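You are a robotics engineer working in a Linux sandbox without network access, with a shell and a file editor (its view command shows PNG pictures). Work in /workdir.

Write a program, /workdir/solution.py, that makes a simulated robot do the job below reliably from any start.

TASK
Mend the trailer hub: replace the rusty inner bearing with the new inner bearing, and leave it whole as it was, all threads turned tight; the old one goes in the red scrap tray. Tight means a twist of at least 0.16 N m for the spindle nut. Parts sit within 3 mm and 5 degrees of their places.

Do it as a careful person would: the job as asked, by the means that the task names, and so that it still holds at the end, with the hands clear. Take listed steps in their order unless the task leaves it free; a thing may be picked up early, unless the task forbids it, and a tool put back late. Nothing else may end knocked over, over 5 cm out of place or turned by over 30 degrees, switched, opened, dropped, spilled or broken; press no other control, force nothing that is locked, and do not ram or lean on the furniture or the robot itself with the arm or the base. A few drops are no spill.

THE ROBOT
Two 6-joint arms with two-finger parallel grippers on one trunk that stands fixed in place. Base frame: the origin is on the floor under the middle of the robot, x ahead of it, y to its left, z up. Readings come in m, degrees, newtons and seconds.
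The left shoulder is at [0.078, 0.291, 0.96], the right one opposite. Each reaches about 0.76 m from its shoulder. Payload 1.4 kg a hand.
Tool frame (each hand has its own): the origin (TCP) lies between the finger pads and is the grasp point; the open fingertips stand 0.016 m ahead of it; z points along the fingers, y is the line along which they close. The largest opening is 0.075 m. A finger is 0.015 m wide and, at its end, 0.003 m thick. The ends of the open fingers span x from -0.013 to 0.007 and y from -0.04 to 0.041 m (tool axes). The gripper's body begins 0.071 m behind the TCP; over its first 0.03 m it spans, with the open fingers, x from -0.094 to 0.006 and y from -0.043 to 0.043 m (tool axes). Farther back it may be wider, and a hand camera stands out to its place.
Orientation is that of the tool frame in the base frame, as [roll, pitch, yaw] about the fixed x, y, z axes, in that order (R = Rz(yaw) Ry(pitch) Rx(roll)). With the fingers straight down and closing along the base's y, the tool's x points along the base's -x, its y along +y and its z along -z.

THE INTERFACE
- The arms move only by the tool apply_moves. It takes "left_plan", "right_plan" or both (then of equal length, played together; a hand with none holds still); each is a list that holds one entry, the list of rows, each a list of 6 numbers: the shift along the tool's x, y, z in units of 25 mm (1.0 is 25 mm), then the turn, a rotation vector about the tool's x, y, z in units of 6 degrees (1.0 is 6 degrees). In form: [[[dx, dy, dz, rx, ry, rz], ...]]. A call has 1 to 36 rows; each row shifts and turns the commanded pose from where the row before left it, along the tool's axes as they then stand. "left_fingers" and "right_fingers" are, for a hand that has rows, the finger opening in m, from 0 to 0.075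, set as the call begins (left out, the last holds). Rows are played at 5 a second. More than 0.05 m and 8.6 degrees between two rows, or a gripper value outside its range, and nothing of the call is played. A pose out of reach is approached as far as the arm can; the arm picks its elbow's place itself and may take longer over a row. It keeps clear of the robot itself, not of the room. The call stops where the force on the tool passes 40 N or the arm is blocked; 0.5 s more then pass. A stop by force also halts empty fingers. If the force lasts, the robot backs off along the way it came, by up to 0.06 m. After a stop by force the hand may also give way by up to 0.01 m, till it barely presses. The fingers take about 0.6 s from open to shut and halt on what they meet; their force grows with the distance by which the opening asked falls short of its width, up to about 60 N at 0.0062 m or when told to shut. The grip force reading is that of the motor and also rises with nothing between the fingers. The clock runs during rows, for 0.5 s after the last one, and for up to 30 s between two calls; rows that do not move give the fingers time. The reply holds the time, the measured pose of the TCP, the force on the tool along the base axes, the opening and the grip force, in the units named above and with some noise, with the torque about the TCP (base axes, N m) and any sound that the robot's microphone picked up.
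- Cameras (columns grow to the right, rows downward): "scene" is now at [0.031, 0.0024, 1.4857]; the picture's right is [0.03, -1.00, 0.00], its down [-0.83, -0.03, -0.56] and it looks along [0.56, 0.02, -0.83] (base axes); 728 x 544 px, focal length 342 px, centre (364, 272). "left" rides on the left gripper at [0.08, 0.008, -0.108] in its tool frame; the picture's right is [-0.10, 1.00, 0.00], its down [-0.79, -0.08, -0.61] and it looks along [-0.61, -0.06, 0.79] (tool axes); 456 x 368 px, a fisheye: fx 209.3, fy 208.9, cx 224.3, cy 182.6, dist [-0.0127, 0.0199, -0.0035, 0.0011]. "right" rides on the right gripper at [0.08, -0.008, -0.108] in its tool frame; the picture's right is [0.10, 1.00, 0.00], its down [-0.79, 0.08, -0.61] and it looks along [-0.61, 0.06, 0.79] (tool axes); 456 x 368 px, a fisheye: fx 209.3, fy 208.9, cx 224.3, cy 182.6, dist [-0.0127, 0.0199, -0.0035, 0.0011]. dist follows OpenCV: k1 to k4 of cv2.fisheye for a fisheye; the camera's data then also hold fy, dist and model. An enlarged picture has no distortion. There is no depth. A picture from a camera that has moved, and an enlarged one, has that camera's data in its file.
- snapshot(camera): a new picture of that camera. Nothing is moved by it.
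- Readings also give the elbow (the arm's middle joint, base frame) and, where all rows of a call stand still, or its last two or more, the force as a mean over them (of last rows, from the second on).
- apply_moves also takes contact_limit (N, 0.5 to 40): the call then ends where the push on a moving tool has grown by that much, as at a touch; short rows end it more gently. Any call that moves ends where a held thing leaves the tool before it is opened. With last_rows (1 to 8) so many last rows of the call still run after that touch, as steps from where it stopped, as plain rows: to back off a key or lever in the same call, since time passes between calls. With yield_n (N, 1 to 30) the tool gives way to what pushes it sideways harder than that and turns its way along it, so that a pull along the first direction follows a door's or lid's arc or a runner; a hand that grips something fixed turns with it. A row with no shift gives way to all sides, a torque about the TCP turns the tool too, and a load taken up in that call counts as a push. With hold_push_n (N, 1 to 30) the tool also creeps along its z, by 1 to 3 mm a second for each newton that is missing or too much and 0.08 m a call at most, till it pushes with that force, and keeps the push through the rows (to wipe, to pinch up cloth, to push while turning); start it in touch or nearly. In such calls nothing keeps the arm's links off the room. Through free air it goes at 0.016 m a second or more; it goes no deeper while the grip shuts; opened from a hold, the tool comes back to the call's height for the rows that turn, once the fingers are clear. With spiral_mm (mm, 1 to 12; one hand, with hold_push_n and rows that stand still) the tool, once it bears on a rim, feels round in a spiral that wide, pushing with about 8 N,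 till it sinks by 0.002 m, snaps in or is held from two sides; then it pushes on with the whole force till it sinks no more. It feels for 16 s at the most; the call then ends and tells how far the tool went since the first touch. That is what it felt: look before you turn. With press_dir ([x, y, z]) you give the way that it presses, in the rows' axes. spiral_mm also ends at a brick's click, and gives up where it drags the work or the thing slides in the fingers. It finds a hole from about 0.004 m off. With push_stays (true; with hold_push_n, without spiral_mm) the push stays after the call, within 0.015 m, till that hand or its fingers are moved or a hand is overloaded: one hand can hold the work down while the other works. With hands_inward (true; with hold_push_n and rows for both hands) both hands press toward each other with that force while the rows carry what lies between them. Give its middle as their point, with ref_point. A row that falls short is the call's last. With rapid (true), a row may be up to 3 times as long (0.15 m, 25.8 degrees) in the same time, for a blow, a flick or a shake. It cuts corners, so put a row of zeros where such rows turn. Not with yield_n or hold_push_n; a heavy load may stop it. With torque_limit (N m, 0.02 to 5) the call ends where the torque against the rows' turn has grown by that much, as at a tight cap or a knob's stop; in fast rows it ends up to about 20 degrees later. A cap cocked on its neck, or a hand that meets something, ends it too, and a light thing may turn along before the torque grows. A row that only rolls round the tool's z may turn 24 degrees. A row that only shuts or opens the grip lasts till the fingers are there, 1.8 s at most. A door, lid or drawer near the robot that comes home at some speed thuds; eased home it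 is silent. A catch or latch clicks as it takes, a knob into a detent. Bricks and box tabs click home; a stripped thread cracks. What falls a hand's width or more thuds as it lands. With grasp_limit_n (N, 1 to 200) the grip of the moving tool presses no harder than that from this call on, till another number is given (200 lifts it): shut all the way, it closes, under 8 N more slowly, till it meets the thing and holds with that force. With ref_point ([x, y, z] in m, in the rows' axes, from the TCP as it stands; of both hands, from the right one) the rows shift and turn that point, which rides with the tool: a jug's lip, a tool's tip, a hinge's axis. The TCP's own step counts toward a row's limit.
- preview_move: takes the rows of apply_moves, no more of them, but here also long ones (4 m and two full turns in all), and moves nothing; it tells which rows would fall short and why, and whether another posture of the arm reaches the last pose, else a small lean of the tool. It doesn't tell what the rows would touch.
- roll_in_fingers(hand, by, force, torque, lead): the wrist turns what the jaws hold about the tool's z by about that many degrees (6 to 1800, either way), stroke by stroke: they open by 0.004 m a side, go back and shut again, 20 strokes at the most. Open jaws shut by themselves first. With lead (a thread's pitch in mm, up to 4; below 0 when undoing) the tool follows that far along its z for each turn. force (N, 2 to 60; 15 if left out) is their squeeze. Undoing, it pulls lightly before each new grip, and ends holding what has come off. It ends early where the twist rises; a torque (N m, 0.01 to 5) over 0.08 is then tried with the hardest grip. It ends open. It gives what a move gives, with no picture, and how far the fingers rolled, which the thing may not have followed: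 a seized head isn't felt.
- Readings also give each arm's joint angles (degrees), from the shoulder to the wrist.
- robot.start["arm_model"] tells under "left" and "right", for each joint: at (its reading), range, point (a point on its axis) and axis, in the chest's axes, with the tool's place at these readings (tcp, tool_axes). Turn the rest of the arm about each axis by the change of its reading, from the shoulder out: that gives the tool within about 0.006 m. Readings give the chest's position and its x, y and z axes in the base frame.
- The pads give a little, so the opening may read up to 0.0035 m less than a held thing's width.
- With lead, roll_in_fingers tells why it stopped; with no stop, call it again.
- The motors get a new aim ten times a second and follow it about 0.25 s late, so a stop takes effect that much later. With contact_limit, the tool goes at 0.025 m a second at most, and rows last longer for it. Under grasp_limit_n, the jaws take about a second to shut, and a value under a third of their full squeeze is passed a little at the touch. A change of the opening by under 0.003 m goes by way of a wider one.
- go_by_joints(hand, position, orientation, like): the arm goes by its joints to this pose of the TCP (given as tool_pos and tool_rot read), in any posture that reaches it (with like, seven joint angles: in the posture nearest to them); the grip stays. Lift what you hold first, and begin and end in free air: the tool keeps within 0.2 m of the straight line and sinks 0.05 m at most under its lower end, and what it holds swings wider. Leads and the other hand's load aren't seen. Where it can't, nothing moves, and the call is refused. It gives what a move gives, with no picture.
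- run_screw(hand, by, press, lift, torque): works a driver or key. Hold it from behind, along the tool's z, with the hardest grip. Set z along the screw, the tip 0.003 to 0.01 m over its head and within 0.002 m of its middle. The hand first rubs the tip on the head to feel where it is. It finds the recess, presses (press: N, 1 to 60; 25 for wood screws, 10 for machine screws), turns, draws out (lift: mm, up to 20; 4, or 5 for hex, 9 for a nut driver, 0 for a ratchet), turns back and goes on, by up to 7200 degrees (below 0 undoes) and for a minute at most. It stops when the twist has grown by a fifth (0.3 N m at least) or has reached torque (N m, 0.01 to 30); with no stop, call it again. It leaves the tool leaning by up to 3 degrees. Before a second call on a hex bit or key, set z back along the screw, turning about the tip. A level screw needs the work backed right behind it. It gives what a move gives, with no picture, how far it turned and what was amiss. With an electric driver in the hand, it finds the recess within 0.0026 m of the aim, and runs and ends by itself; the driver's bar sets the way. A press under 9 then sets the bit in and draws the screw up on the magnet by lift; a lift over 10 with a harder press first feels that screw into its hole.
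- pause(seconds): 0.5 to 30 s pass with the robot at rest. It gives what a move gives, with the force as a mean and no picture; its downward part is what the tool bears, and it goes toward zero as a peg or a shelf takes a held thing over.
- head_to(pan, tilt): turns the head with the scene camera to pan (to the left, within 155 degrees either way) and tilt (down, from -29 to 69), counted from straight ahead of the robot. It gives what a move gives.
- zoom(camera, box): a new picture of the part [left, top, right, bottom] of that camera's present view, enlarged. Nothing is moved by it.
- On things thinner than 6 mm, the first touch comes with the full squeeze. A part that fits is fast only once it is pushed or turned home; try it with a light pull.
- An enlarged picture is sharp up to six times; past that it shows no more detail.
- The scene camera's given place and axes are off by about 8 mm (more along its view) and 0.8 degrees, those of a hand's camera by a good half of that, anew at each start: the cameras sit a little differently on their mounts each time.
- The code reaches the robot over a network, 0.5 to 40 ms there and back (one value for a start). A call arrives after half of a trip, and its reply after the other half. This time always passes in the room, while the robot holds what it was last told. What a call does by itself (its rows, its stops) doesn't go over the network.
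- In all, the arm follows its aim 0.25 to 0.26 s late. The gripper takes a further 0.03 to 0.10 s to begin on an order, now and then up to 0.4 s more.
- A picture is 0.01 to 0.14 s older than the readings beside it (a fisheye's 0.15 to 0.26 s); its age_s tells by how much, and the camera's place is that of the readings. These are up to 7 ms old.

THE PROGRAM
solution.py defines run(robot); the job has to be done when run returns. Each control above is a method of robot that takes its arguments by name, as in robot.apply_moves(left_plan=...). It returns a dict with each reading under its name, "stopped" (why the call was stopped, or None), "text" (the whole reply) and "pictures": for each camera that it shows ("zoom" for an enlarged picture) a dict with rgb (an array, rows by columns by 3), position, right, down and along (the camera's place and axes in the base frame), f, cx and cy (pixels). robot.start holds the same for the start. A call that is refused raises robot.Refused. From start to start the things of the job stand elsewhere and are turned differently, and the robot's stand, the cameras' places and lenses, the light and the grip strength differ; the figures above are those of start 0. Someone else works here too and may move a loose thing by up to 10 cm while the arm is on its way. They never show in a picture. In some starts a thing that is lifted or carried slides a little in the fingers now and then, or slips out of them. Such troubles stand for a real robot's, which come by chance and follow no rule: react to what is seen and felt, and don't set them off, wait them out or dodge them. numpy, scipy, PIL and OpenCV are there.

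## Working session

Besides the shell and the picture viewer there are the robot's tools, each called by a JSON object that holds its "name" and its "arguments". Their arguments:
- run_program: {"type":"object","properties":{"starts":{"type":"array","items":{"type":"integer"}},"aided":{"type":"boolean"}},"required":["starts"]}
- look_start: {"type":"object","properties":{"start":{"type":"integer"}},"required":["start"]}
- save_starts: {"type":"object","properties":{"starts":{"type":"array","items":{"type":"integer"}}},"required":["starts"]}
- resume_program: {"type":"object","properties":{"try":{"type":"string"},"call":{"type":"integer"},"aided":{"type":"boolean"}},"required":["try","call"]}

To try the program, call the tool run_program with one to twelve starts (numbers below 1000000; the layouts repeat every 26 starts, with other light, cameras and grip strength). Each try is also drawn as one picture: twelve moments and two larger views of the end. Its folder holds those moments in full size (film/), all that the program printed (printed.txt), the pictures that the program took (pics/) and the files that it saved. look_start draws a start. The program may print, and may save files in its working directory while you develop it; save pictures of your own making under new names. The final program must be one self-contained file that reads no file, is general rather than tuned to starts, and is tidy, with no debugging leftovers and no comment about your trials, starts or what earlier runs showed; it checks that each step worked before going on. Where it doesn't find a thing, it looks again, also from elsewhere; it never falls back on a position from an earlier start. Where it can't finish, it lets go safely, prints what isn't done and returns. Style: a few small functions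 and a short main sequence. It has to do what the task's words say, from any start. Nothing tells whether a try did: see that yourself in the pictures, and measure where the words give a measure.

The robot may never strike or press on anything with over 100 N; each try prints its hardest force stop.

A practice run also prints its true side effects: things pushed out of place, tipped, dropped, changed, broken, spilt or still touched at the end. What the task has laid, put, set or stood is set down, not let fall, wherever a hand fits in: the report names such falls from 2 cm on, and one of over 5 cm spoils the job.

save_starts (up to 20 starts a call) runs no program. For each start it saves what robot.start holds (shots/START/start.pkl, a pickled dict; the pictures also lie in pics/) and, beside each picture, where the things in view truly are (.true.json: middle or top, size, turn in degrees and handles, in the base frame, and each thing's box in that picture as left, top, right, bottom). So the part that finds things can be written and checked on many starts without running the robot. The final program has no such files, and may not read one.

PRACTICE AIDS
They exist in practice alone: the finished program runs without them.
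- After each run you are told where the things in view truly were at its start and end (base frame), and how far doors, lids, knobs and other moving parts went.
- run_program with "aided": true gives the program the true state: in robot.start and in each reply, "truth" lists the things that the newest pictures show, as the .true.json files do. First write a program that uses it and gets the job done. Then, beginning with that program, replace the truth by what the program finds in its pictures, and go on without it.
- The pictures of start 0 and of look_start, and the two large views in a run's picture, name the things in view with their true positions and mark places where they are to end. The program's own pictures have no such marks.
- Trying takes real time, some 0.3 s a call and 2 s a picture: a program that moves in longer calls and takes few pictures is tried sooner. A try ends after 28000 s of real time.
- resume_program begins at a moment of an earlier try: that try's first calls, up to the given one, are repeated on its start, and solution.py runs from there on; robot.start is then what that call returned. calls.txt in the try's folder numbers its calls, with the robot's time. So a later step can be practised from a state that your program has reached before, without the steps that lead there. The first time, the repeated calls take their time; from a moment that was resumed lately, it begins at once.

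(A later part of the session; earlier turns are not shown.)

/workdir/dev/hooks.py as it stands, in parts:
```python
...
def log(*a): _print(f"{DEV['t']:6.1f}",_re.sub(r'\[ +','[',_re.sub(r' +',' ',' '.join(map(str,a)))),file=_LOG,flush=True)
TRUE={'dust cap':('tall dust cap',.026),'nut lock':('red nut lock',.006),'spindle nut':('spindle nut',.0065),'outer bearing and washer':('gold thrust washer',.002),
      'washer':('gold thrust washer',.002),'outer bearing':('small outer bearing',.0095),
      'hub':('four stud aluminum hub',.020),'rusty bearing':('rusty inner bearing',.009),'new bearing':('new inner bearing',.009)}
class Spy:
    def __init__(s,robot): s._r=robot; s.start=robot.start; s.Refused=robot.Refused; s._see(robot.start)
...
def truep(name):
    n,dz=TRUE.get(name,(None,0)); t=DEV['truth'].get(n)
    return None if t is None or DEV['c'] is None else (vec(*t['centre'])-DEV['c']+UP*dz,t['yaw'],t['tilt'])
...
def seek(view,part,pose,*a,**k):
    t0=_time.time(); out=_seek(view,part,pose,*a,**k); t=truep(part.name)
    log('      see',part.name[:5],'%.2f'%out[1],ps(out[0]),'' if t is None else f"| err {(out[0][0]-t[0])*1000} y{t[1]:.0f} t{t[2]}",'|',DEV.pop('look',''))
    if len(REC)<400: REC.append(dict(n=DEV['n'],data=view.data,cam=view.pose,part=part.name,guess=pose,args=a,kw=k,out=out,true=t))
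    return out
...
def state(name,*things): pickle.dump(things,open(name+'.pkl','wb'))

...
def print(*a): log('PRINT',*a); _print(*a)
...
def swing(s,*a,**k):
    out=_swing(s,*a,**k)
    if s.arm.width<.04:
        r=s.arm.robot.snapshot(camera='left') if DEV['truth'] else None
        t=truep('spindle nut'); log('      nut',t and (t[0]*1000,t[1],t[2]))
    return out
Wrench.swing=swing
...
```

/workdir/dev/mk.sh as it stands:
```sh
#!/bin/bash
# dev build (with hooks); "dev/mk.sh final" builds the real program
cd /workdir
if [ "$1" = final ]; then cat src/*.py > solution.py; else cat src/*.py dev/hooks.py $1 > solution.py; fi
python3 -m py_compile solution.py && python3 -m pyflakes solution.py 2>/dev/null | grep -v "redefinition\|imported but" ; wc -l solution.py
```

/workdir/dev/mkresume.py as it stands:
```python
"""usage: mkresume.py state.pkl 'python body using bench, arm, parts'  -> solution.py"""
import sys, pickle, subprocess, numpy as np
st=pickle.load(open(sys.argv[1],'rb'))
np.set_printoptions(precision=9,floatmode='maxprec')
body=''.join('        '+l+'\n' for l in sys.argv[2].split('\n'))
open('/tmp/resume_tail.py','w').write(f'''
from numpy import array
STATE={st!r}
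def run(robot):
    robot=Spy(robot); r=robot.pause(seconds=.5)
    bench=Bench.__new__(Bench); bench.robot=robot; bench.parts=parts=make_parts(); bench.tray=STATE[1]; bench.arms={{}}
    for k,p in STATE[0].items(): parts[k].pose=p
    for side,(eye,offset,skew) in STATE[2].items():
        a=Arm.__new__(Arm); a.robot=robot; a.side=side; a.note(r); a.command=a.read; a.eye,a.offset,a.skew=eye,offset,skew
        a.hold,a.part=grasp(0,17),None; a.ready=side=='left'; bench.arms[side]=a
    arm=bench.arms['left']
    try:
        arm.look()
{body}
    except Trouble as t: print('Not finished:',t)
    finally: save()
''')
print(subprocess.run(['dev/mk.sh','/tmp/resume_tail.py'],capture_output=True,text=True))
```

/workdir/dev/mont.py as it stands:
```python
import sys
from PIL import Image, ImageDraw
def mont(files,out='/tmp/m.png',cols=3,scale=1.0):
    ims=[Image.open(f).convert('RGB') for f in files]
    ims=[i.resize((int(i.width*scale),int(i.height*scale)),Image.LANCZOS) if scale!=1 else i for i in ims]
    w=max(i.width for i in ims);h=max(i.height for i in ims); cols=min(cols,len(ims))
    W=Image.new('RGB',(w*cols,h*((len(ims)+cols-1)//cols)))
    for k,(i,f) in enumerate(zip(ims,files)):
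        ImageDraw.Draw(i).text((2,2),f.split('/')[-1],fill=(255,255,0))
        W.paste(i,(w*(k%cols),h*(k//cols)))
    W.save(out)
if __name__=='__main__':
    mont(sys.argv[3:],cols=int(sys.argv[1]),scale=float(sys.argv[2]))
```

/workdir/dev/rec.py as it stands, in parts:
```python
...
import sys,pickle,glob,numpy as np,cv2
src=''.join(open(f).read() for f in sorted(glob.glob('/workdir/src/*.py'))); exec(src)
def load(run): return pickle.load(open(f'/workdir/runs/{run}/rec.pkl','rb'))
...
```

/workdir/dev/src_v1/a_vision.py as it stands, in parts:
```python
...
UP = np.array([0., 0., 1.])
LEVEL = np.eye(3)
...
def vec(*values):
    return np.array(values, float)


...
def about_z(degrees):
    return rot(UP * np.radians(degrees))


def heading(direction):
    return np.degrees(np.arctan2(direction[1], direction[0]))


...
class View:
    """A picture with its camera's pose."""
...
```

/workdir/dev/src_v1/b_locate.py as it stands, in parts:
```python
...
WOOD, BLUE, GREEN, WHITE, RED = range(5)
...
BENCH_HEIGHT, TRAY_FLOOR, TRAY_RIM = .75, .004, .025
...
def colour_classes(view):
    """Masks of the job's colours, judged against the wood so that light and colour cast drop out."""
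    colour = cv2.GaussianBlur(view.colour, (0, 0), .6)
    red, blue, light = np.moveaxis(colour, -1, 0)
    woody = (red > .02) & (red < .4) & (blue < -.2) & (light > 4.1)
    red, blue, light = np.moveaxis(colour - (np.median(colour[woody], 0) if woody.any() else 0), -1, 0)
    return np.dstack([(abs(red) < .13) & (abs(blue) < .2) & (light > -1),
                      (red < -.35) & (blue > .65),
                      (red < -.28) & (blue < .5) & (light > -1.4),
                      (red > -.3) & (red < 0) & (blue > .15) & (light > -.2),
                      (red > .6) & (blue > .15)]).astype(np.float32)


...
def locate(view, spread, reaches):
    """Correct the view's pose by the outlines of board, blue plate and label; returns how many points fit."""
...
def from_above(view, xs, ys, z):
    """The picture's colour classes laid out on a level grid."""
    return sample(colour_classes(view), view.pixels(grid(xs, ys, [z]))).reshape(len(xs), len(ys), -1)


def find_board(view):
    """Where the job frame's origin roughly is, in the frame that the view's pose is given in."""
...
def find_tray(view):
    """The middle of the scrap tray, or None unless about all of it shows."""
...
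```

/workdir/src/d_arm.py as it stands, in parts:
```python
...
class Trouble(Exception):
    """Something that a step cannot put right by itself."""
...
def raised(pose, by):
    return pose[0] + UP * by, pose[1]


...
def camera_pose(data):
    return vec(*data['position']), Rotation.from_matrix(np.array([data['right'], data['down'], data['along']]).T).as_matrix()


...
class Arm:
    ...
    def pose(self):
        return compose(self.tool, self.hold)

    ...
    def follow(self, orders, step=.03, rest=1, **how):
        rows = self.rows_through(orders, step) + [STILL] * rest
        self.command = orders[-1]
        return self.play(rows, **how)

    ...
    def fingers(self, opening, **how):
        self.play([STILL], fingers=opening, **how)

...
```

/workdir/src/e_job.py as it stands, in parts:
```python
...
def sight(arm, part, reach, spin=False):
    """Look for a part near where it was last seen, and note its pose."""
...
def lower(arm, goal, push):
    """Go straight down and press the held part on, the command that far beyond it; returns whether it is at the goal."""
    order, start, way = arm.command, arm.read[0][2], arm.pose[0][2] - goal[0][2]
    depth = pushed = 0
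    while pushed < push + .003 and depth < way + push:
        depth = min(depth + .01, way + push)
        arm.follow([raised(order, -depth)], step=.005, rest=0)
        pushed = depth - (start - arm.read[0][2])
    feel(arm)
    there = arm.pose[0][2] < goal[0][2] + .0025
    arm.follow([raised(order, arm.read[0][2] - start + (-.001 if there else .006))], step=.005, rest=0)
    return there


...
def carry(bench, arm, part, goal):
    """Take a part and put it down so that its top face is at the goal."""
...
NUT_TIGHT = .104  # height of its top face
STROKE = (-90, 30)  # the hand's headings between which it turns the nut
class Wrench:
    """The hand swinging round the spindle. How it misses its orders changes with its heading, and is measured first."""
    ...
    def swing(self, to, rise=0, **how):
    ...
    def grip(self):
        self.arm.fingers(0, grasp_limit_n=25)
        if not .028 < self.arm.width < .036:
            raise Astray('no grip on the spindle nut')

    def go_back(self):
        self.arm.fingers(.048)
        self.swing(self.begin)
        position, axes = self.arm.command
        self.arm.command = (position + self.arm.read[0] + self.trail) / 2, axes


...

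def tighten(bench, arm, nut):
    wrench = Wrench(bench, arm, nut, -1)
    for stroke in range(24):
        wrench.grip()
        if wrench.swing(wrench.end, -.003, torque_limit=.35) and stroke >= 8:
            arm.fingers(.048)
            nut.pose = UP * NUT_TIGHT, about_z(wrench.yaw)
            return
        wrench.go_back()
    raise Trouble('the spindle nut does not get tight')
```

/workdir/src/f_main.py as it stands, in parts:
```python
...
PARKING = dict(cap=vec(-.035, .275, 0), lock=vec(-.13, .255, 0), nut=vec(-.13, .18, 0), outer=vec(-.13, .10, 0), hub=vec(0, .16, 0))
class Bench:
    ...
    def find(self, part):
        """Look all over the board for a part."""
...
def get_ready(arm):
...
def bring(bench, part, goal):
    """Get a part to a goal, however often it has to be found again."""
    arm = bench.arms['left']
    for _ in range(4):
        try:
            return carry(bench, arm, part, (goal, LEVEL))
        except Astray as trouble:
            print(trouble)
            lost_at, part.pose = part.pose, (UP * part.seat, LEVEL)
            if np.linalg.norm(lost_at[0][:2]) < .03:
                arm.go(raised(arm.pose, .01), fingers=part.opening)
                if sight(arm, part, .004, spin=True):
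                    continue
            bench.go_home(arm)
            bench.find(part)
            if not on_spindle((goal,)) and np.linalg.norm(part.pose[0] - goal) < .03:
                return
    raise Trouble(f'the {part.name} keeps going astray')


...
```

View /workdir/runs/023_start3/film.png

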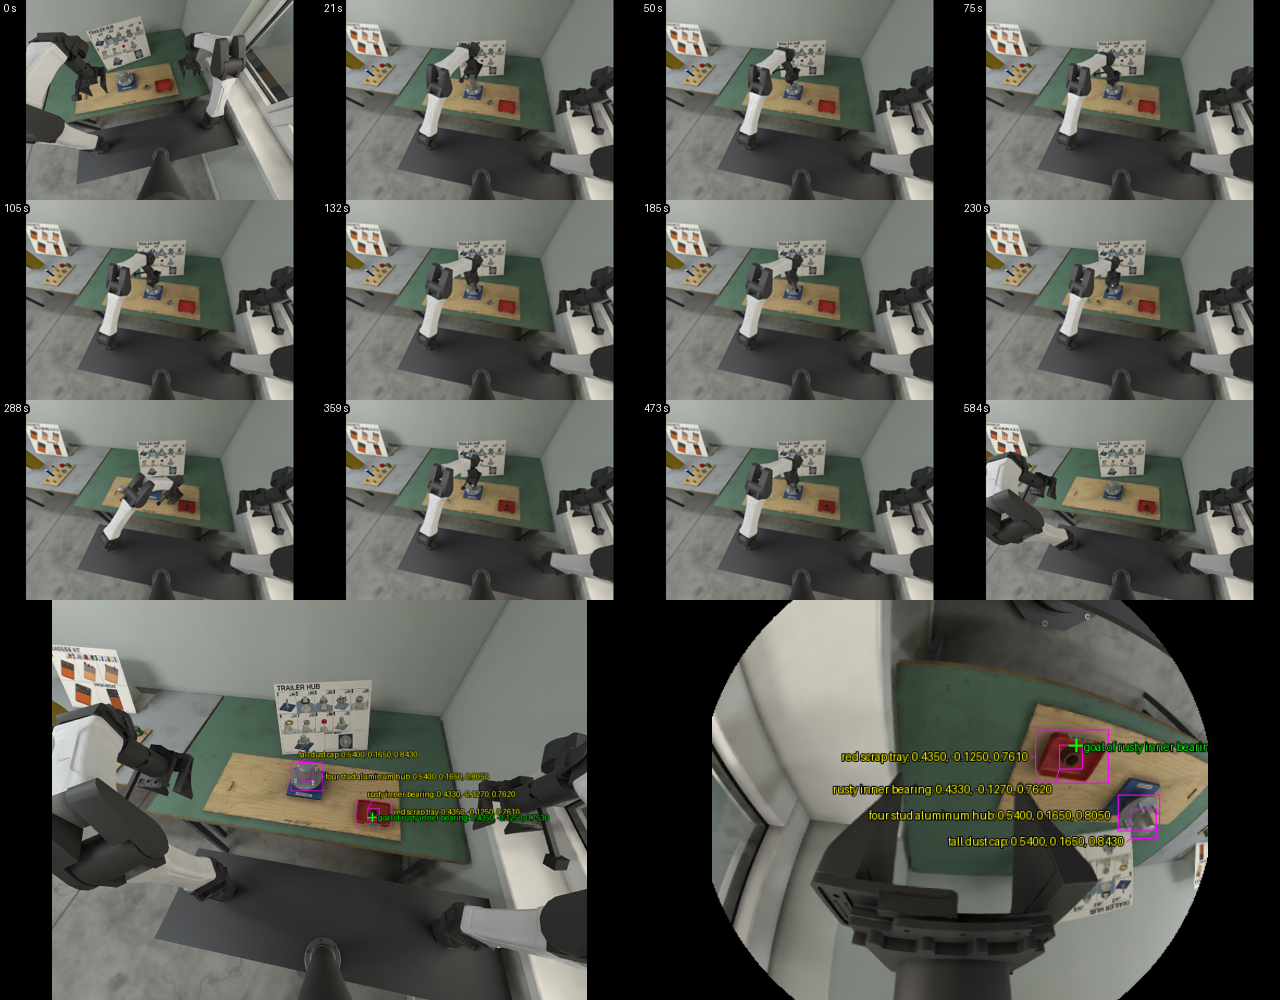

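```bash
cd /workdir
cp -r src dev/src_v2; L=runs/023_start3/log.txt; awk '/CARRY hub/,/CARRY outer/' $L | tail -22 | cut -c1-135
```

```text
 321.3  see hub 0.52 [0.1 3.1 175.3] y0 t[0. -0.6] | err [0.1 0.1 3.3] y-90 t1 | look [0.5 1. 0.5] [0.2 -0.1 -0. ]
 322.3 #24 l 1r [0.9 1.3 178. ] y0 t[-0.3 -0.5] lag [-4.6 1.9 -5.4] F [-3.4 0.7 -7.8] Tz -0.02 w 0.0546 60.3 
 322.3  see hub 0.50 [0.9 2.3 177.2] y0 t[-0.1 -0.2] | err [-1.1 0.3 1.2] y-89 t0 | look [-0. 0.9 -0.7] [-0.1 0.1 0.3]
 323.4 #27 l 1r [0.1 1.7 174.8] y0 t[0.3 0.1] lag [-4.8 2.6 -7.3] F [-3.3 1. -7.4] Tz 0.02 w 0.0546 59.8 
 323.4  see hub 0.49 [0. 1. 175.2] y0 t[0.3 -0.1] | err [-1. -0. 1.2] y-90 t0 | look [-0. -0.6 0.2] [0.1 -0.1 0. ]
 324.6 #30 l 1r [0.1 -0.4 177.1] y-0 t[0. -0.1] lag [-4.7 1.8 -6.2] F [6.9 -1.9 -5. ] Tz 0.02 w 0.0546 60.1 
 325.7 #31 l 3r [-0.1 -0.7 166.1] y-0 t[0.2 -0.1] lag [-4.9 1.5 -7.2] F [4.6 -1. -5.9] Tz 0.01 w 0.0546 59.1 
 326.9 #32 l 3r [-0.2 -0.1 156.2] y-0 t[0.2 -0.1] lag [-5. 2.1 -7.1] F [3. -1. -5.1] Tz -0.02 w 0.0546 59.9 
 328.0 #33 l 3r [-0.7 -0.1 145.9] y-0 t[0.3 -0.1] lag [-5.5 2.1 -7.4] F [6.5 -1.7 -5.7] Tz -0.02 w 0.0546 60.3 
 329.1 #34 l 3r [0. -0.2 138.1] y-0 t[0. -0.1] lag [-4.8 2. -5.2] F [1.2 -1.4 -6.2] Tz 0.04 w 0.0546 60.2 
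 330.3 #35 l 3r [-0.8 -0.1 127.8] y-0 t[0. -0.1] lag [-5.6 2.1 -5.5] F [3. -1. -6.6] Tz 0.01 w 0.0546 60.0 
 331.4 #36 l 3r [-0.5 1.1 119.2] y0 t[0. -0.1] lag [-5.3 3.3 -4.1] F [0.5 -0.1 -5.1] Tz 0.04 w 0.0546 59.9 
 332.3 #37 l 2r [-1.2 0.2 108.9] y-0 t[0. -0.1] lag [-6. 2.4 -4.4] F [1.9 -0.3 -5.9] Tz -0.01 w 0.0546 59.9 
 333.4 #38 l 3r [-1.4 0.5 98.5] y-0 t[0.1 -0.1] lag [-6.2 2.7 -4.8] F [-7.3 2.3 -7.1] Tz 0.02 w 0.0546 60.5 
 334.6 #39 l 3r [-0.7 0.1 89.7] y-0 t[0. -0.1] lag [-5.5 2.3 -3.6] F [-0.5 0. -4.9] Tz 0.01 w 0.0546 60.1 
 335.7 #40 l 3r [-1.1 0.2 79.2] y-0 t[0. -0.1] lag [-5.9 2.4 -4.1] F [-3.6 1. -5.5] Tz -0.04 w 0.0546 59.6 
 336.4 #41 l 1r [-1. -0. 76.6] y-0 t[-0.1 -0.1] lag [-5.8 2.2 -2.6] F [-1.7 0.3 -2.9] Tz 0.03 w 0.0546 59.8 
 336.4  see hub 0.43 [-1. -0.4 77.3] y0 t[-0.3 -0.3] | err [-1. -0.4 1.3] y-90 t0 | look [0. -0.1 0.6] [-0.1 0.3 -0.1]
 337.5 #44 l 1r [-0.5 0.1 78.3] y0 t[-0.3 -0.3] lag [-5.3 2.7 -4.2] F [-3.7 1.5 -6.4] Tz 0.02 w 0.0546 60.1 
 338.4 #45 l 1r [3.4 -1.2 82. ] y0 t[-1.5 0.1] lag [-1.5 1.4 -0.5] F [3.2 -0.3 0.1] Tz -0.02 w 0.0726 0.0 
 338.4  see hub 0.51 [-0.6 -0.2 76.9] y0 t[-0.1 0. ] | err [-0.6 -0.2 0.9] y-90 t0 | look [-0. -0.5 -0.1] [0.1 -0.1 0.1]
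 338.4 === CARRY outer bearing and washer [-128.2 101.1 22.3] y-5 t[-0.4 0.2] -> [0. 0. 90.] y-16 t[0. 0.] lean 17 previews 2 call 49
```

```bash
cd /workdir && L=runs/023_start3/log.txt; awk '/CARRY outer/,/CARRY spindle/' $L | tail -14 | cut -c1-135; echo; grep -E "torque_limit|nut \(" $L | cut -c1-125 | tail -12
```

```text
 352.4 #72 l 1r [0.1 -0.2 147.2] y-16 t[0.2 -0.1] lag [-1.3 2.7 -0.4] F [-1.1 0.2 -0.3] Tz -0.02 w 0.0398 59.9 
 352.4  see outer 0.89 [-0.2 0.1 147.3] y-16 t[0.3 -0.2] | err [-0.2 0.1 1.3] y-89 t1 | look [-0.1 0.3 0. ] [-0. 0. 0.]
 353.8 #75 l 3r [-0.7 1.2 137.2] y-16 t[0.5 -0.2] lag [-1.8 3.8 -0.5] F [2.6 0.5 -0.1] Tz -0.04 w 0.0398 59.7 
 354.9 #76 l 3r [-0. 0.9 128.7] y-16 t[0.4 -0.2] lag [-1.1 3.5 1. ] F [1.1 0.1 -0.4] Tz -0.02 w 0.0398 59.7 
 356.0 #77 l 3r [-0. 0.7 118.5] y-16 t[0.4 -0.2] lag [-1.1 3.3 0.8] F [-1.5 0.5 -0.6] Tz 0.02 w 0.0398 59.8 
 357.2 #78 l 3r [-0.1 0.8 107.5] y-16 t[0.5 -0.2] lag [-1.2 3.4 -0.2] F [4.1 -1.2 -2.3] Tz 0.02 w 0.0398 59.6 
 358.3 #79 l 3r [0.4 0.7 98.5] y-16 t[0.4 -0.2] lag [-0.7 3.3 0.8] F [0.8 0.4 0.4] Tz 0.0 w 0.0398 60.0 
 359.4 #80 l 3r [0. 0.5 90.2] y-16 t[0.3 -0.3] lag [-1.1 3.1 2.5] F [1.7 -1.2 6.4] Tz 0.01 w 0.0398 60.2 
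 360.2 #81 l 1r [-0. 0.7 90. ] y-16 t[0.4 -0.2] lag [-1.1 3.3 2.6] F [1. -1.1 5.4] Tz 0.01 w 0.0398 59.4 
 360.2  see outer 0.62 [0.4 -0.2 90.7] y-16 t[0.2 0.1] | err [0.4 -0.2 0.7] y-89 t0 | look [0.1 -0.8 1. ] [-0. -0.1 -0.1]
 361.1 #84 l 1r [0.5 -0.1 91.1] y-16 t[0.1 0.1] lag [-1. 3.4 1. ] F [-2.7 1. 1.5] Tz -0.01 w 0.0398 59.8 
 362.1 #85 l 1r [1.4 -0.4 90.3] y-16 t[-0.2 0.1] lag [-0.1 3.1 0.2] F [-0.9 0.2 -0.5] Tz -0.02 w 0.059 0.1 
 362.1  see outer 0.66 [-0.1 -0.3 90.4] y-16 t[-0.2 0.2] | err [-0.1 -0.3 0.4] y-89 t0 | look [-0.1 0.3 -0.9] [0. 0.2 0.1]
 362.1 === CARRY spindle nut [-129.7 179.2 13.4] y-0 t[0.1 0. ] -> [0. 0. 110.] y0 t[0. 0.] lean 17 previews 2 call 89

 478.4 #175 l 17r [-0.6 -0.5 102.7] y-90 t[-0.4 0.1] lag [-0.4 2.4 3.2] F [2.5 -0.2 5.8] Tz -0.01 w 0.0337 21.7 {'torque_limi
 478.4  nut (array([0. , 0. , 105.5]), 62.0, 0)
 489.2 #180 l 17r [-0.6 0.5 102.8] y-90 t[0. -0.2] lag [-0.4 3.4 3.3] F [-3.8 0.7 1.4] Tz 0.04 w 0.0337 22.0 {'torque_limit':
 489.2  nut (array([0. , 0. , 105.5]), -58.0, 0)
 499.6 #185 l 17r [-0.5 -0.4 103. ] y-90 t[-0.3 0.1] lag [-0.3 2.5 3.5] F [-4.5 1.2 3.2] Tz 0.03 w 0.0337 22.0 {'torque_limit
 499.6  nut (array([0. , 0. , 104.5]), -178.0, 0)
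 510.3 #190 l 17r [-0.7 -0.5 103.1] y-90 t[-0.2 0. ] lag [-0.5 2.4 3.6] F [3.9 -0.8 4. ] Tz 0.01 w 0.0337 22.0 {'torque_limit
 510.3  nut (array([0. , 0. , 104.5]), 62.0, 0)
 521.7 #195 l 17r [-0.1 -2.1 101.8] y-90 t[0.1 0.5] lag [0.1 0.9 2.3] F [-5.1 0.1 0.8] Tz -0.02 w 0.0326 23.8 {'torque_limit'
 521.7  nut (array([0. , 0. , 103.5]), -44.0, 0)
 530.0 #200 l 17r [-1.7 0.5 103.4] y-1 t[1. 0.2] lag [0. 0. 0.] F [1.2 0.3 -0.7] Tz -0.03 w 0.0297 20.4 {'torque_limit': 0.35
 530.0  nut (array([0. , 0. , 103.5]), -60.0, 0)
```

```bash
cd /workdir && cat > /tmp/exp_tail.py <<'EOF'

def mend(bench):
    parts, arm = bench.parts, bench.arms['left']
    bench.find(parts['new'])
    get_ready(arm)
    for name in ('cap', 'lock'):
        bring(bench, parts[name], PARKING[name] + UP * parts[name].height)
    w=Wrench(bench, arm, parts['nut'], -1)
    def step(to):
        w.swing(to)
        t=truep('spindle nut')
        log('NOTE',to,'read %.1f'%heading(arm.pose[1][:,0]),'Tz',arm.reply['left_wrist_torque'],'nut',t and t[1],'w',arm.width,arm.reply['left_grasp_force'])
    w.grip()
    for to in range(26,-10,-4): step(to)
    for to in range(-2,50,4): step(to)
    arm.fingers(0,grasp_limit_n=60)
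    for to in range(40,-91,-6):
        step(to)
        if abs(arm.reply['left_wrist_torque'][2])>1.5: break
    arm.fingers(.048)
EOF
dev/mk.sh /tmp/exp_tail.py
```

```text
1034 solution.py
```

{"name": "run_program", "arguments": {"starts": [3], "aided": true}}

```text
start 3: the program crashed; ended at 5 s after 5 calls; force stops 0; side effects: none; picture: runs/024_start3/film.png
truly, at the start (base frame, m): new inner bearing middle [0.456, 0.008, 0.758], turned -29.0 degrees; four stud aluminum hub middle [0.54, 0.165, 0.805], turned -90.0 degrees; tall dust cap middle [0.54, 0.165, 0.843], turned -90.0 degrees; scrap top [0.435, -0.125, 0.753], turned -90.0 degrees; red scrap tray middle [0.435, -0.125, 0.761], turned -90.0 degrees; hub job board middle [0.505, 0.165, 0.748], turned -90.0 degrees; spindle stand middle [0.54, 0.165, 0.805], turned -90.0 degrees
truly, at the end (base frame, m): new inner bearing middle [0.456, 0.008, 0.758], turned -29.0 degrees; four stud aluminum hub middle [0.54, 0.165, 0.805], turned -90.0 degrees; tall dust cap middle [0.54, 0.165, 0.843], turned -90.0 degrees; scrap top [0.435, -0.125, 0.753], turned -90.0 degrees; red scrap tray middle [0.435, -0.125, 0.761], turned -90.0 degrees
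Traceback (most recent call last):
  File "solution.py", line 1013, in run
    try: _run(Spy(robot))
         ~~~~^^^^^^^^^^^^
  File "solution.py", line 936, in run
    mend(Bench(robot))
    ~~~~^^^^^^^^^^^^^^
  File "solution.py", line 1018, in mend
    bench.find(parts['new'])
    ~~~~~~~~~~^^^^^^^^^^^^^^
  File "solution.py", line 864, in find
    places, found = self.resting_places(part), []
                    ~~~~~~~~~~~~~~~~~~~^^^^^^
  File "solution.py", line 847, in resting_places
    floor[np.linalg.norm(spots - self.tray[:2], axis=1) < .055] = TRAY_FLOOR
                                 ~~~~~~~~~^^^^
TypeError: 'NoneType' object is not subscriptable
```

```bash
cd /workdir && ls runs/024_start3/pics runs/022_start3/pics | head -20; cat runs/024_start3/log.txt | cut -c1-150; head -3 runs/022_start3/log.txt | cut -c1-150; ls shots | wc -l; ls dev
```

```text
runs/022_start3/pics:
000_left.json
000_left.png
000_right.json
000_right.png
000_scene.json
000_scene.png
005_scene.json
005_scene.png
006_scene.json
006_scene.png
007_zoom.json
007_zoom.png
008_zoom.json
008_zoom.png
009_zoom.json
009_zoom.png
011_left.json
011_left.png
013_left.json
   2.2 #1 l 8r [258.2 469.7 1001.2] y0 t[0.3 -0.2] lag [-1.7 -0.4 1.2] F [-0.8 -0.7 -0.9] Tz 0.02 w 0.075 0.0 
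   3.9 #2 r 6r [300.2 -380.5 999.7] y0 t[-0.1 0.1] lag [0.2 -0.5 -0.3] F [-0.7 0.5 -1. ] Tz 0.01 w 0.075 0.1 
   2.2 #1 l 8r [259.1 469.8 1001.2] y0 t[0.2 0.1] lag [-0.8 -0.2 1.2] F [1.2 0.9 1. ] Tz 0.03 w 0.075 0.0 
   3.9 #2 r 6r [300.5 -380.7 1000.2] y0 t[-0.2 0.1] lag [0.5 -0.7 0.2] F [0.4 -0.1 0.4] Tz 0.01 w 0.075 0.1 
   5.2  see new b 0.85 [-86.2 -156.9 16.9] y-0 t[-0.4 -0.1] | err [-2.2 0.1 -1.1] y-29 t0 | 
26
brief.sh
exp1.py
exp10.py
exp11.py
exp12.py
exp13.py
exp2.py
exp3.py
exp4.py
exp5.py
exp6.py
exp7.py
exp8.py
exp9.py
fit0.py
hooks.py
kin.py
lib0.py
mk.sh
mkresume.py
mont.py
prof.py
rec.py
src_v1
src_v2
vis.py
```

```bash
cd /workdir && ls runs/024_start3/pics; python3 dev/mont.py 2 0.9 runs/024_start3/pics/005_scene.png runs/022_start3/pics/005_scene.png
```

```text
000_left.json
000_left.png
000_right.json
000_right.png
000_scene.json
000_scene.png
005_scene.json
005_scene.png
006_scene.json
006_scene.png
```

View /tmp/m.png

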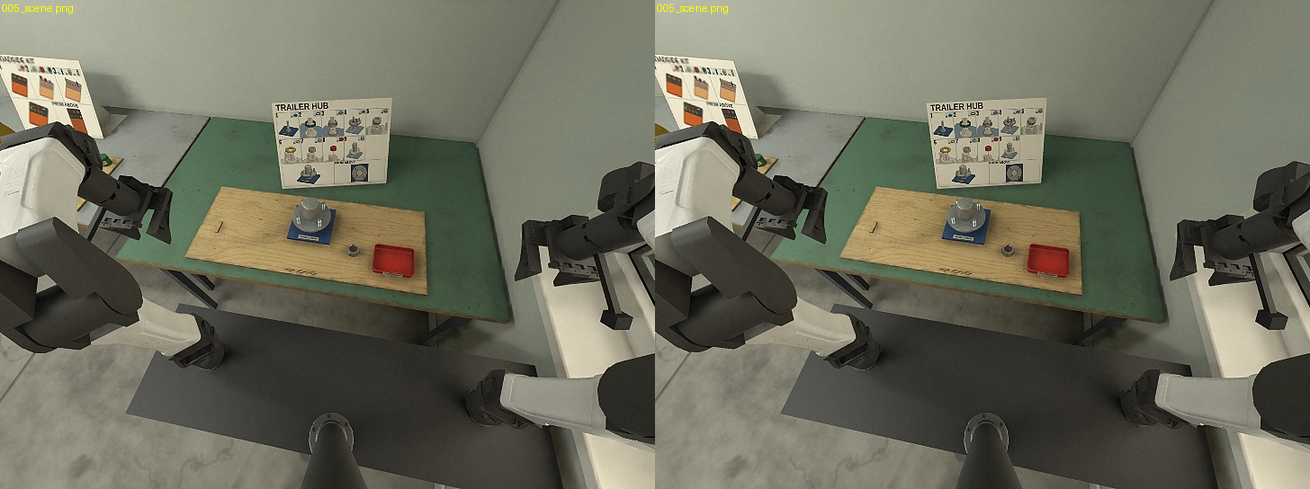

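```bash
cd /workdir && cat > dev/off.py <<'EOF'
"""offline helpers"""
import json, glob, pickle, cv2, numpy as np
exec(''.join(open('/workdir/src/'+f).read() for f in sorted(__import__('os').listdir('/workdir/src'))))
np.set_printoptions(precision=1, suppress=True, linewidth=200)
def load(png):
    d=json.load(open(png[:-4]+'.json')); d['rgb']=cv2.imread(png)[...,::-1].copy(); return d
def scene(d):
    given=camera_pose(d); v=View(d,given); v.pose=given[0]-find_board(v),given[1]
    n=locate(v,np.repeat([.015,.02],3),(8,4,2)); return v,n
EOF
cat > /tmp/t.py <<'EOF'
exec(open('/workdir/dev/off.py').read())
ims=[]
for f in ['runs/024_start3/pics/005_scene.png','runs/024_start3/pics/006_scene.png','runs/022_start3/pics/005_scene.png']:
    v,n=scene(load(f)); print(n,find_tray(v))
    xs, ys = np.arange(-.32, .25, .002), np.arange(-.55, .5, .002)
    ims.append((from_above(v,xs,ys,TRAY_RIM/2)[...,RED]*255).astype(np.uint8))
    c=cv2.GaussianBlur(v.colour,(0,0),.6); print(c[290,437], c[280,437], c[305,437], c[260,280])
cv2.imwrite('/tmp/m.png',np.vstack(ims))
EOF
python3 /tmp/t.py
```

```text
345 None
[ 1.2 -0.2  3.9] [ 1.1 -0.2  3.7] [ 0.3 -0.3  4.2] [ 0.1 -0.4  5.1]
343 None
[ 1.2 -0.2  3.9] [ 1.1 -0.2  3.8] [ 0.2 -0.3  4.2] [ 0.1 -0.4  5.1]
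343 [-0.1 -0.3  0. ]
[ 1.2 -0.2  3.9] [ 1.1 -0.2  3.8] [ 0.3 -0.3  4.2] [ 0.1 -0.4  5. ]
```

View /tmp/m.png

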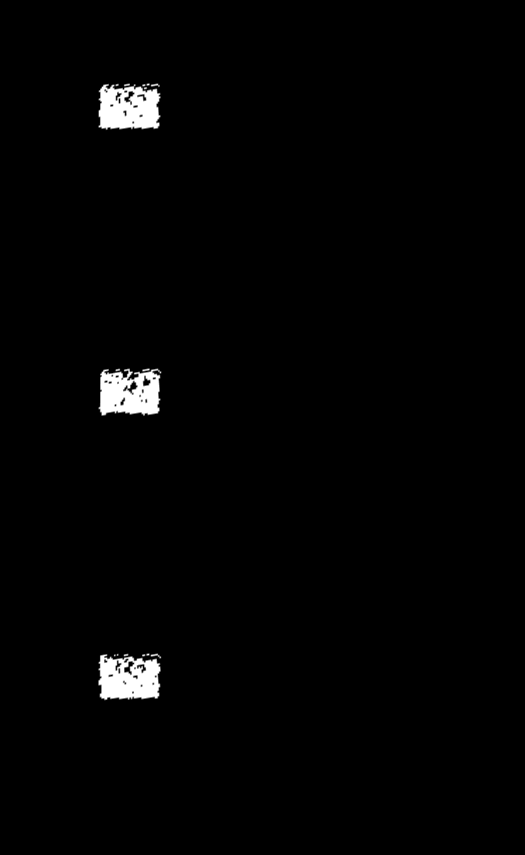

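```bash
cd /workdir && sed -i 's/(red > .6) & (blue > .15)\]/(red > .55) \& (blue > -.1)]/' src/b_locate.py && grep -n "red > .55" src/b_locate.py && cat > /tmp/t.py <<'EOF'
exec(open('/workdir/dev/off.py').read())
import os
fs=sorted(glob.glob('shots/*/pics/000_scene.png'))+sorted(glob.glob('runs/02*/pics/005_scene.png'))
for f in fs:
    v,n=scene(load(f))
    step=.002; xs, ys = np.arange(-.32, .25, step), np.arange(-.55, .5, step)
    red = (from_above(v, xs, ys, TRAY_RIM / 2)[..., RED] > .5).astype(np.uint8)
    cs = cv2.findContours(cv2.morphologyEx(red, cv2.MORPH_CLOSE, np.ones((3, 3))), cv2.RETR_EXTERNAL, cv2.CHAIN_APPROX_NONE)[0]
    if not cs: print(f,'none'); continue
    c=max(cs,key=cv2.contourArea); (j,i),size,a=cv2.minAreaRect(c)
    p=vec(xs[0]+i*step,ys[0]+j*step); e=''
    tf=f[:-4]+'.true.json'
    if os.path.exists(tf):
        T=json.load(open(tf)); T=T if isinstance(T,list) else T.get('things',T)
        T={t['name']:t for t in T}
        if 'red scrap tray' in T and 'spindle stand' in T: e=(p-(vec(*T['red scrap tray']['centre'][:2])-vec(*T['spindle stand']['centre'][:2])))*1000, T['red scrap tray']['yaw']
    print(f.split('/')[1],n,p*1000,np.sort(size)*2,'fill %.2f'%(cv2.contourArea(c)/size[0]/size[1]),e)
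EOF
python3 /tmp/t.py
```

```text
25:                      (red > .55) & (blue > -.1)]).astype(np.float32)
0 258 [-105.9 -299.5] [108.6 111.2] fill 0.44 (array([-0.9, -9.5]), -90.0)
1 301 [ -83.7 -204. ] [109.1 130.8] fill 0.79 (array([-0.7, -1. ]), 77.0)
10 314 [-105. -292.] [110. 132.] fill 0.91 (array([-0., -2.]), -90.0)
11 354 [-105. -292.] [110. 132.] fill 0.92 
12 270 [-107.4 -304.3] [110.3 113.4] fill 0.60 (array([ -2.4, -14.3]), -90.0)
13 362 [-105. -291.] [110. 130.] fill 0.92 
14 371 [-105. -292.] [110. 132.] fill 0.92 
15 326 [-105. -292.] [106. 132.] fill 0.94 (array([-0., -2.]), -90.0)
16 332 [ -61.9 -259.4] [ 71.  135.3] fill 0.70 (array([-3.9, 15.6]), 12.0)
17 351 [-102.8 -219.7] [109.6 128.6] fill 0.85 (array([0.2, 0.3]), 73.0)
18 312 [ -37.  -279.9] [110.8 135.3] fill 0.87 (array([ 1. , -2.9]), -88.0)
19 331 [-104.1 -332.4] [ 61.2 109.8] fill 0.65 (array([  0.9, -42.4]), -90.0)
2 303 [-105. -292.] [106. 132.] fill 0.68 (array([-0., -2.]), -90.0)
20 311 [-105. -292.] [110. 132.] fill 0.90 (array([ 0., -2.]), -90.0)
21 289 [-104.5 -292.2] [106.9 135.2] fill 0.89 (array([ 0.5, -2.2]), -90.0)
22 254 [-106.  -281.2] [105.6 108.2] fill 0.67 (array([-1. ,  8.8]), -90.0)
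23 365 [ -64.9 -261.6] [106.7 137. ] fill 0.92 (array([ 1.1, -1.6]), -155.0)
24 326 [-105. -292.] [110. 132.] fill 0.91 (array([-0., -2.]), -90.0)
25 291 [-105. -292.] [110. 132.] fill 0.90 (array([ 0., -2.]), -90.0)
3 305 [-104. -292.] [108. 132.] fill 0.88 (array([ 1., -2.]), -90.0)
4 290 [ -84.6 -229. ] [103.5 138.9] fill 0.71 (array([ 0.4, -2. ]), 132.0)
5 288 [  28.3 -189.5] [ 50.4 144.1] fill 0.87 (array([ 2.3, 23.5]), 178.0)
6 283 [-122. -268.] [72. 84.] fill 0.86 (array([-17.,  22.]), -90.0)
7 235 [-106. -284.] [104. 112.] fill 0.64 (array([-1.,  6.]), -90.0)
8 312 [-114.1 -179.2] [101.8 138.6] fill 0.92 (array([-0.1, -1.2]), -165.0)
9 291 [-115.  -340.9] [71.2 88.5] fill 0.63 (array([-10. , -50.9]), -90.0)
021_start6 347 [-105. -293.] [110. 134.] fill 0.91 
022_start16 360 [ -57.2 -276.8] [108.5 138.1] fill 0.91 
022_start3 343 [-103. -292.] [106. 132.] fill 0.89 
024_start3 345 [-103. -292.] [106. 132.] fill 0.90 
```

```bash
cd /workdir && dev/mk.sh /tmp/exp_tail.py
```

```text
1034 solution.py
```

{"name": "run_program", "arguments": {"starts": [3], "aided": true}}

```text
start 3: the program ran to its end; ended at 77 s after 106 calls; force stops 0; side effects: none; picture: runs/025_start3/film.png
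truly, at the start (base frame, m): new inner bearing middle [0.456, 0.008, 0.758], turned -29.0 degrees; four stud aluminum hub middle [0.54, 0.165, 0.805], turned -90.0 degrees; tall dust cap middle [0.54, 0.165, 0.843], turned -90.0 degrees; scrap top [0.435, -0.125, 0.753], turned -90.0 degrees; red scrap tray middle [0.435, -0.125, 0.761], turned -90.0 degrees; hub job board middle [0.505, 0.165, 0.748], turned -90.0 degrees; spindle stand middle [0.54, 0.165, 0.805], turned -90.0 degrees
truly, at the end (base frame, m): new inner bearing middle [0.456, 0.008, 0.758], turned -29.0 degrees; four stud aluminum hub middle [0.539, 0.165, 0.805], turned -90.0 degrees; small outer bearing middle [0.539, 0.165, 0.825], turned -90.0 degrees; gold thrust washer middle [0.539, 0.165, 0.837], turned -90.0 degrees; spindle nut middle [0.54, 0.165, 0.846], turned -90.0 degrees; red nut lock middle [0.412, 0.417, 0.755], turned -53.0 degrees; tall dust cap middle [0.506, 0.436, 0.776], turned -56.0 degrees; scrap top [0.435, -0.125, 0.753], turned -90.0 degrees; spindle stand middle [0.54, 0.165, 0.805], turned -90.0 degrees; hub job board middle [0.505, 0.165, 0.748], turned -90.0 degrees; hub leaflet middle [0.844, 0.14, 0.873], turned -76.0 degrees; red scrap tray middle [0.435, -0.125, 0.761], turned -90.0 degrees
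Not finished: stopped in row 1 (left hand): the held thing left the tool; the commanded pose is now the measured one
```

```bash
cd /workdir; awk '/NOTE/{f=1} f' runs/025_start3/log.txt | cut -c1-140 | tail -30; grep -B6 -m1 NOTE runs/025_start3/log.txt | cut -c1-140
```

```text
  67.2 NOTE 26 read 28.6 Tz [0.04, 0.01, 0.33] nut -90.0 w 0.0297 23.3
  68.2 #92 l 2r [2.2 1. 103.4] y26 t[0.3 0.6] lag [1.1 -0. -1.8] F [2.3 -2.7 0.5] Tz 0.51 w 0.0299 25.6 
  68.2  nut (array([0. , 0. , 103.5]), -90.0, 0)
  68.2 NOTE 22 read 25.6 Tz [0.08, 0.06, 0.51] nut -90.0 w 0.0299 25.6
  69.6 #94 l 2r [3. 0.9 103.5] y21 t[0.2 0.4] lag [1.9 -0.2 -1.7] F [3.4 -1.6 0.3] Tz 0.52 w 0.031 24.6 
  69.6  nut (array([0. , 0. , 103.5]), -90.0, 0)
  69.6 NOTE 18 read 21.4 Tz [0.06, 0.08, 0.52] nut -90.0 w 0.031 24.6
  70.6 #96 l 2r [4.2 0.7 103.6] y18 t[-0.2 0.4] lag [3.1 -0.5 -1.8] F [0.3 -0.8 -0.1] Tz 0.49 w 0.0315 27.6 
  70.6  nut (array([0. , 0. , 103.5]), -90.0, 0)
  70.6 NOTE 14 read 17.6 Tz [0.1, 0.02, 0.49] nut -90.0 w 0.0315 27.6
  72.0 #98 l 2r [5.9 1.7 104.2] y13 t[-0.2 0.2] lag [4.8 0.5 -1.3] F [3.7 -2.5 0.7] Tz 0.43 w 0.0321 26.2 
  72.0  nut (array([0. , 0. , 103.5]), -90.0, 0)
  72.0 NOTE 10 read 13.0 Tz [0.14, 0.07, 0.43] nut -90.0 w 0.0321 26.2
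  73.0 #100 l 2r [7.1 1.4 104.5] y9 t[-0.7 0.1] lag [6. 0.3 -1.1] F [4.6 -2.2 0.3] Tz 0.44 w 0.0326 28.4 
  73.0  nut (array([0. , 0. , 103.5]), -90.0, 0)
  73.0 NOTE 6 read 8.8 Tz [0.14, 0.02, 0.44] nut -90.0 w 0.0326 28.4
  74.5 #102 l 2r [8.3 0.4 104.5] y5 t[-1. 0.2] lag [7.1 -0.7 -1.2] F [1.9 -1. -0.2] Tz 0.4 w 0.0328 23.7 
  74.5  nut (array([0. , 0. , 103.5]), -90.0, 0)
  74.5 NOTE 2 read 4.6 Tz [0.0, 0.02, 0.4] nut -90.0 w 0.0328 23.7
  76.0 #104 l 2r [19.1 -2. 112. ] y-1 t[-3.7 0.5] lag [17.6 -3. 6.1] F [5.9 -2. 0.4] Tz 0.04 w 0.0154 1.0 
  76.0  nut (array([0. , 0. , 103.5]), -90.0, 0)
  76.0 NOTE -2 read -1.3 Tz [-0.05, 0.0, 0.04] nut -90.0 w 0.0154 1.0
  76.8  STOP stopped in row 1 (left hand): the held thing left the tool; 
  76.8 #106 l 2r [21.8 -4.3 113.4] y-1 t[-4.4 0.8] lag [0. 0. 0.] F [-0.5 0.3 -0.1] Tz -0.02 w 0.0 1.0 
  76.8 PRINT Not finished: stopped in row 1 (left hand): the held thing left the tool; the commanded pose is now the measured one
  59.2 #85 l 5r [0.5 -0.2 125. ] y-90 t[0.1 0.3] lag [0.7 -0.3 -0.1] F [-0.2 -0.7 -0.5] Tz 0.01 w 0.0477 0.1 
  63.2 #87 l 17r [2. 0.6 124.8] y30 t[0.5 0.1] lag [0.8 -0.2 -0.1] F [-3.7 1.5 0.6] Tz -0.04 w 0.0477 0.0 
  64.5 #88 l 4r [0.9 0.7 104.4] y30 t[0.7 -0.1] lag [-0.3 -0.1 -0.5] F [-2.6 1.4 -0.4] Tz 0.01 w 0.0477 0.1 
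  66.3 #89 l 1r [1.5 0.8 103.5] y30 t[0.8 0.1] lag [0.3 -0. -1.4] F [0.7 0.5 0. ] Tz -0.02 w 0.0295 23.0 {'grasp_limit_n': 25}
  67.2 #90 l 2r [1.8 1.3 103.3] y29 t[0.5 0.4] lag [0.6 0.4 -1.8] F [2.4 -1.6 1.7] Tz 0.33 w 0.0297 23.3 
  67.2  nut (array([0. , 0. , 103.5]), -90.0, 0)
  67.2 NOTE 26 read 28.6 Tz [0.04, 0.01, 0.33] nut -90.0 w 0.0297 23.3
```

```bash
cd /workdir
python3 - <<'EOF'
s=open('src/e_job.py').read()
a=s.index('def tighten(bench')
s=s[:a]+'''def tighten(bench, arm, nut):
    """Screw the nut down till it twice stops the hand at the same place, with about double the twist asked for."""
    wrench = Wrench(bench, arm, nut, -1)
    for _ in range(24):
        wrench.grip()
        stops = [np.inf]
        while wrench.swing(wrench.end, -.003, torque_limit=.3):
            stops.append(wrench.yaw)
            if stops[-2] - stops[-1] < 12:
                arm.fingers(.048)
                nut.pose = UP * NUT_TIGHT, about_z(wrench.yaw)
                if not sight(arm, nut, .003, spin=True) or nut.pose[0][2] > NUT_TIGHT + .0025:
                    raise Trouble('the spindle nut jams before it is down')
                return
        wrench.go_back()
    raise Trouble('the spindle nut does not get tight')
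'''
s=s.replace("arm.follow([raised(order, -depth)], step=.005, rest=0)","arm.follow([raised(order, -depth)], step=.006, rest=0)")
open('src/e_job.py','w').write(s)
s=open('src/f_main.py').read()
s=s.replace("return carry(bench, arm, part, (goal, LEVEL))","return carry(bench, arm, part, (goal, about_z(STROKE[1] if part.symmetry == 60 else 0)))")
open('src/f_main.py','w').write(s)
s=open('dev/hooks.py').read()
s=s.replace("    if s.arm.width<.04:\n        r=s.arm.robot.snapshot(camera='left') if DEV['truth'] else None\n        t=truep('spindle nut'); log('      nut',t and (t[0]*1000,t[1],t[2]))\n","")
s=s.replace("if len(REC)<400:","if len(REC)<500:")
open('dev/hooks.py','w').write(s)
EOF
dev/mk.sh
```

```text
1017 solution.py
```

{"name": "run_program", "arguments": {"starts": [27,31,34,45], "aided": true}}

```text
start 27: the program ran to its end; ended at 580 s after 592 calls; force stops 0; side effects: none; picture: runs/026_start27/film.png
truly, at the start (base frame, m): new inner bearing middle [0.558, -0.084, 0.758], turned 45.0 degrees; four stud aluminum hub middle [0.49, 0.115, 0.805], turned -90.0 degrees; tall dust cap middle [0.49, 0.115, 0.843], turned -90.0 degrees; scrap top [0.407, -0.088, 0.753], turned 77.0 degrees; red scrap tray middle [0.407, -0.088, 0.761], turned 77.0 degrees; hub job board middle [0.455, 0.115, 0.748], turned -90.0 degrees; spindle stand middle [0.49, 0.115, 0.805], turned -90.0 degrees
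truly, at the end (base frame, m): four stud aluminum hub middle [0.49, 0.115, 0.805], turned -90.0 degrees; tall dust cap middle [0.49, 0.115, 0.843], turned -90.0 degrees; rusty inner bearing middle [0.407, -0.091, 0.762], turned -76.0 degrees; scrap top [0.407, -0.088, 0.753], turned 77.0 degrees; red scrap tray middle [0.407, -0.088, 0.761], turned 77.0 degrees

start 31: the program ran to its end; ended at 261 s after 269 calls; force stops 0; side effects: none; picture: runs/026_start31/film.png
truly, at the start (base frame, m): new inner bearing middle [0.429, 0.031, 0.758], turned 49.0 degrees; four stud aluminum hub middle [0.54, 0.165, 0.805], turned -90.0 degrees; tall dust cap middle [0.54, 0.165, 0.843], turned -90.0 degrees; scrap top [0.566, -0.048, 0.753], turned 178.0 degrees; red scrap tray middle [0.566, -0.048, 0.761], turned 178.0 degrees
truly, at the end (base frame, m): green grease seal middle [0.519, 0.17, 0.775], turned -93.0 degrees; new inner bearing middle [0.429, 0.031, 0.758], turned 49.0 degrees; four stud aluminum hub middle [0.539, 0.326, 0.782], turned -90.0 degrees; small outer bearing middle [0.408, 0.264, 0.758], turned -79.0 degrees; gold thrust washer middle [0.408, 0.264, 0.77], turned -79.0 degrees; spindle nut middle [0.409, 0.344, 0.755], turned -31.0 degrees; red nut lock middle [0.411, 0.422, 0.755], turned -54.0 degrees; tall dust cap middle [0.505, 0.437, 0.776], turned -56.0 degrees; rusty inner bearing middle [0.52, 0.17, 0.79], turned -91.0 degrees; scrap top [0.566, -0.048, 0.753], turned 178.0 degrees
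the rusty bearing slipped from the fingers
Not finished: the left arm does not get there

start 34: the program ran to its end; ended at 10 s after 14 calls; force stops 0; side effects: none; picture: runs/026_start34/film.png
truly, at the start (base frame, m): new inner bearing middle [0.501, 0.012, 0.758], turned 78.0 degrees; four stud aluminum hub middle [0.49, 0.165, 0.805], turned -90.0 degrees; tall dust cap middle [0.49, 0.165, 0.843], turned -90.0 degrees; scrap top [0.376, -0.013, 0.753], turned -165.0 degrees; red scrap tray middle [0.376, -0.013, 0.761], turned -165.0 degrees; hub job board middle [0.455, 0.165, 0.748], turned -90.0 degrees; spindle stand middle [0.49, 0.165, 0.805], turned -90.0 degrees
truly, at the end (base frame, m): new inner bearing middle [0.501, 0.012, 0.758], turned 78.0 degrees; four stud aluminum hub middle [0.49, 0.165, 0.805], turned -90.0 degrees; tall dust cap middle [0.49, 0.165, 0.843], turned -90.0 degrees; scrap top [0.376, -0.013, 0.753], turned -165.0 degrees; spindle stand middle [0.49, 0.165, 0.805], turned -90.0 degrees; hub job board middle [0.455, 0.165, 0.748], turned -90.0 degrees; hub leaflet middle [0.781, 0.245, 0.873], turned -79.0 degrees; red scrap tray middle [0.376, -0.013, 0.761], turned -165.0 degrees
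Not finished: the hand camera does not find the fingers

start 45: the program ran to its end; ended at 512 s after 531 calls; force stops 0; side effects: none; picture: runs/026_start45/film.png
truly, at the start (base frame, m): new inner bearing middle [0.503, -0.1, 0.758], turned 144.0 degrees; four stud aluminum hub middle [0.49, 0.115, 0.805], turned -90.0 degrees; tall dust cap middle [0.49, 0.115, 0.843], turned -90.0 degrees; scrap top [0.385, -0.175, 0.753], turned -90.0 degrees; red scrap tray middle [0.385, -0.175, 0.761], turned -90.0 degrees; hub job board middle [0.455, 0.115, 0.748], turned -90.0 degrees; spindle stand middle [0.49, 0.115, 0.805], turned -90.0 degrees
truly, at the end (base frame, m): four stud aluminum hub middle [0.489, 0.115, 0.805], turned -67.0 degrees; small outer bearing middle [0.49, 0.115, 0.825], turned -88.0 degrees; gold thrust washer middle [0.49, 0.116, 0.837], turned -89.0 degrees; spindle nut middle [0.49, 0.115, 0.846], turned -90.0 degrees; red nut lock middle [0.361, 0.367, 0.755], turned -51.0 degrees; tall dust cap middle [0.456, 0.386, 0.776], turned -52.0 degrees; rusty inner bearing middle [0.386, -0.174, 0.762], turned -123.0 degrees; scrap top [0.385, -0.175, 0.753], turned -90.0 degrees; spindle stand middle [0.49, 0.115, 0.805], turned -90.0 degrees; hub job board middle [0.455, 0.115, 0.748], turned -90.0 degrees; hub leaflet middle [0.776, 0.133, 0.873], turned -79.0 degrees; red scrap tray middle [0.385, -0.175, 0.761], turned -90.0 degrees
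Not finished: the spindle nut jams before it is down
```

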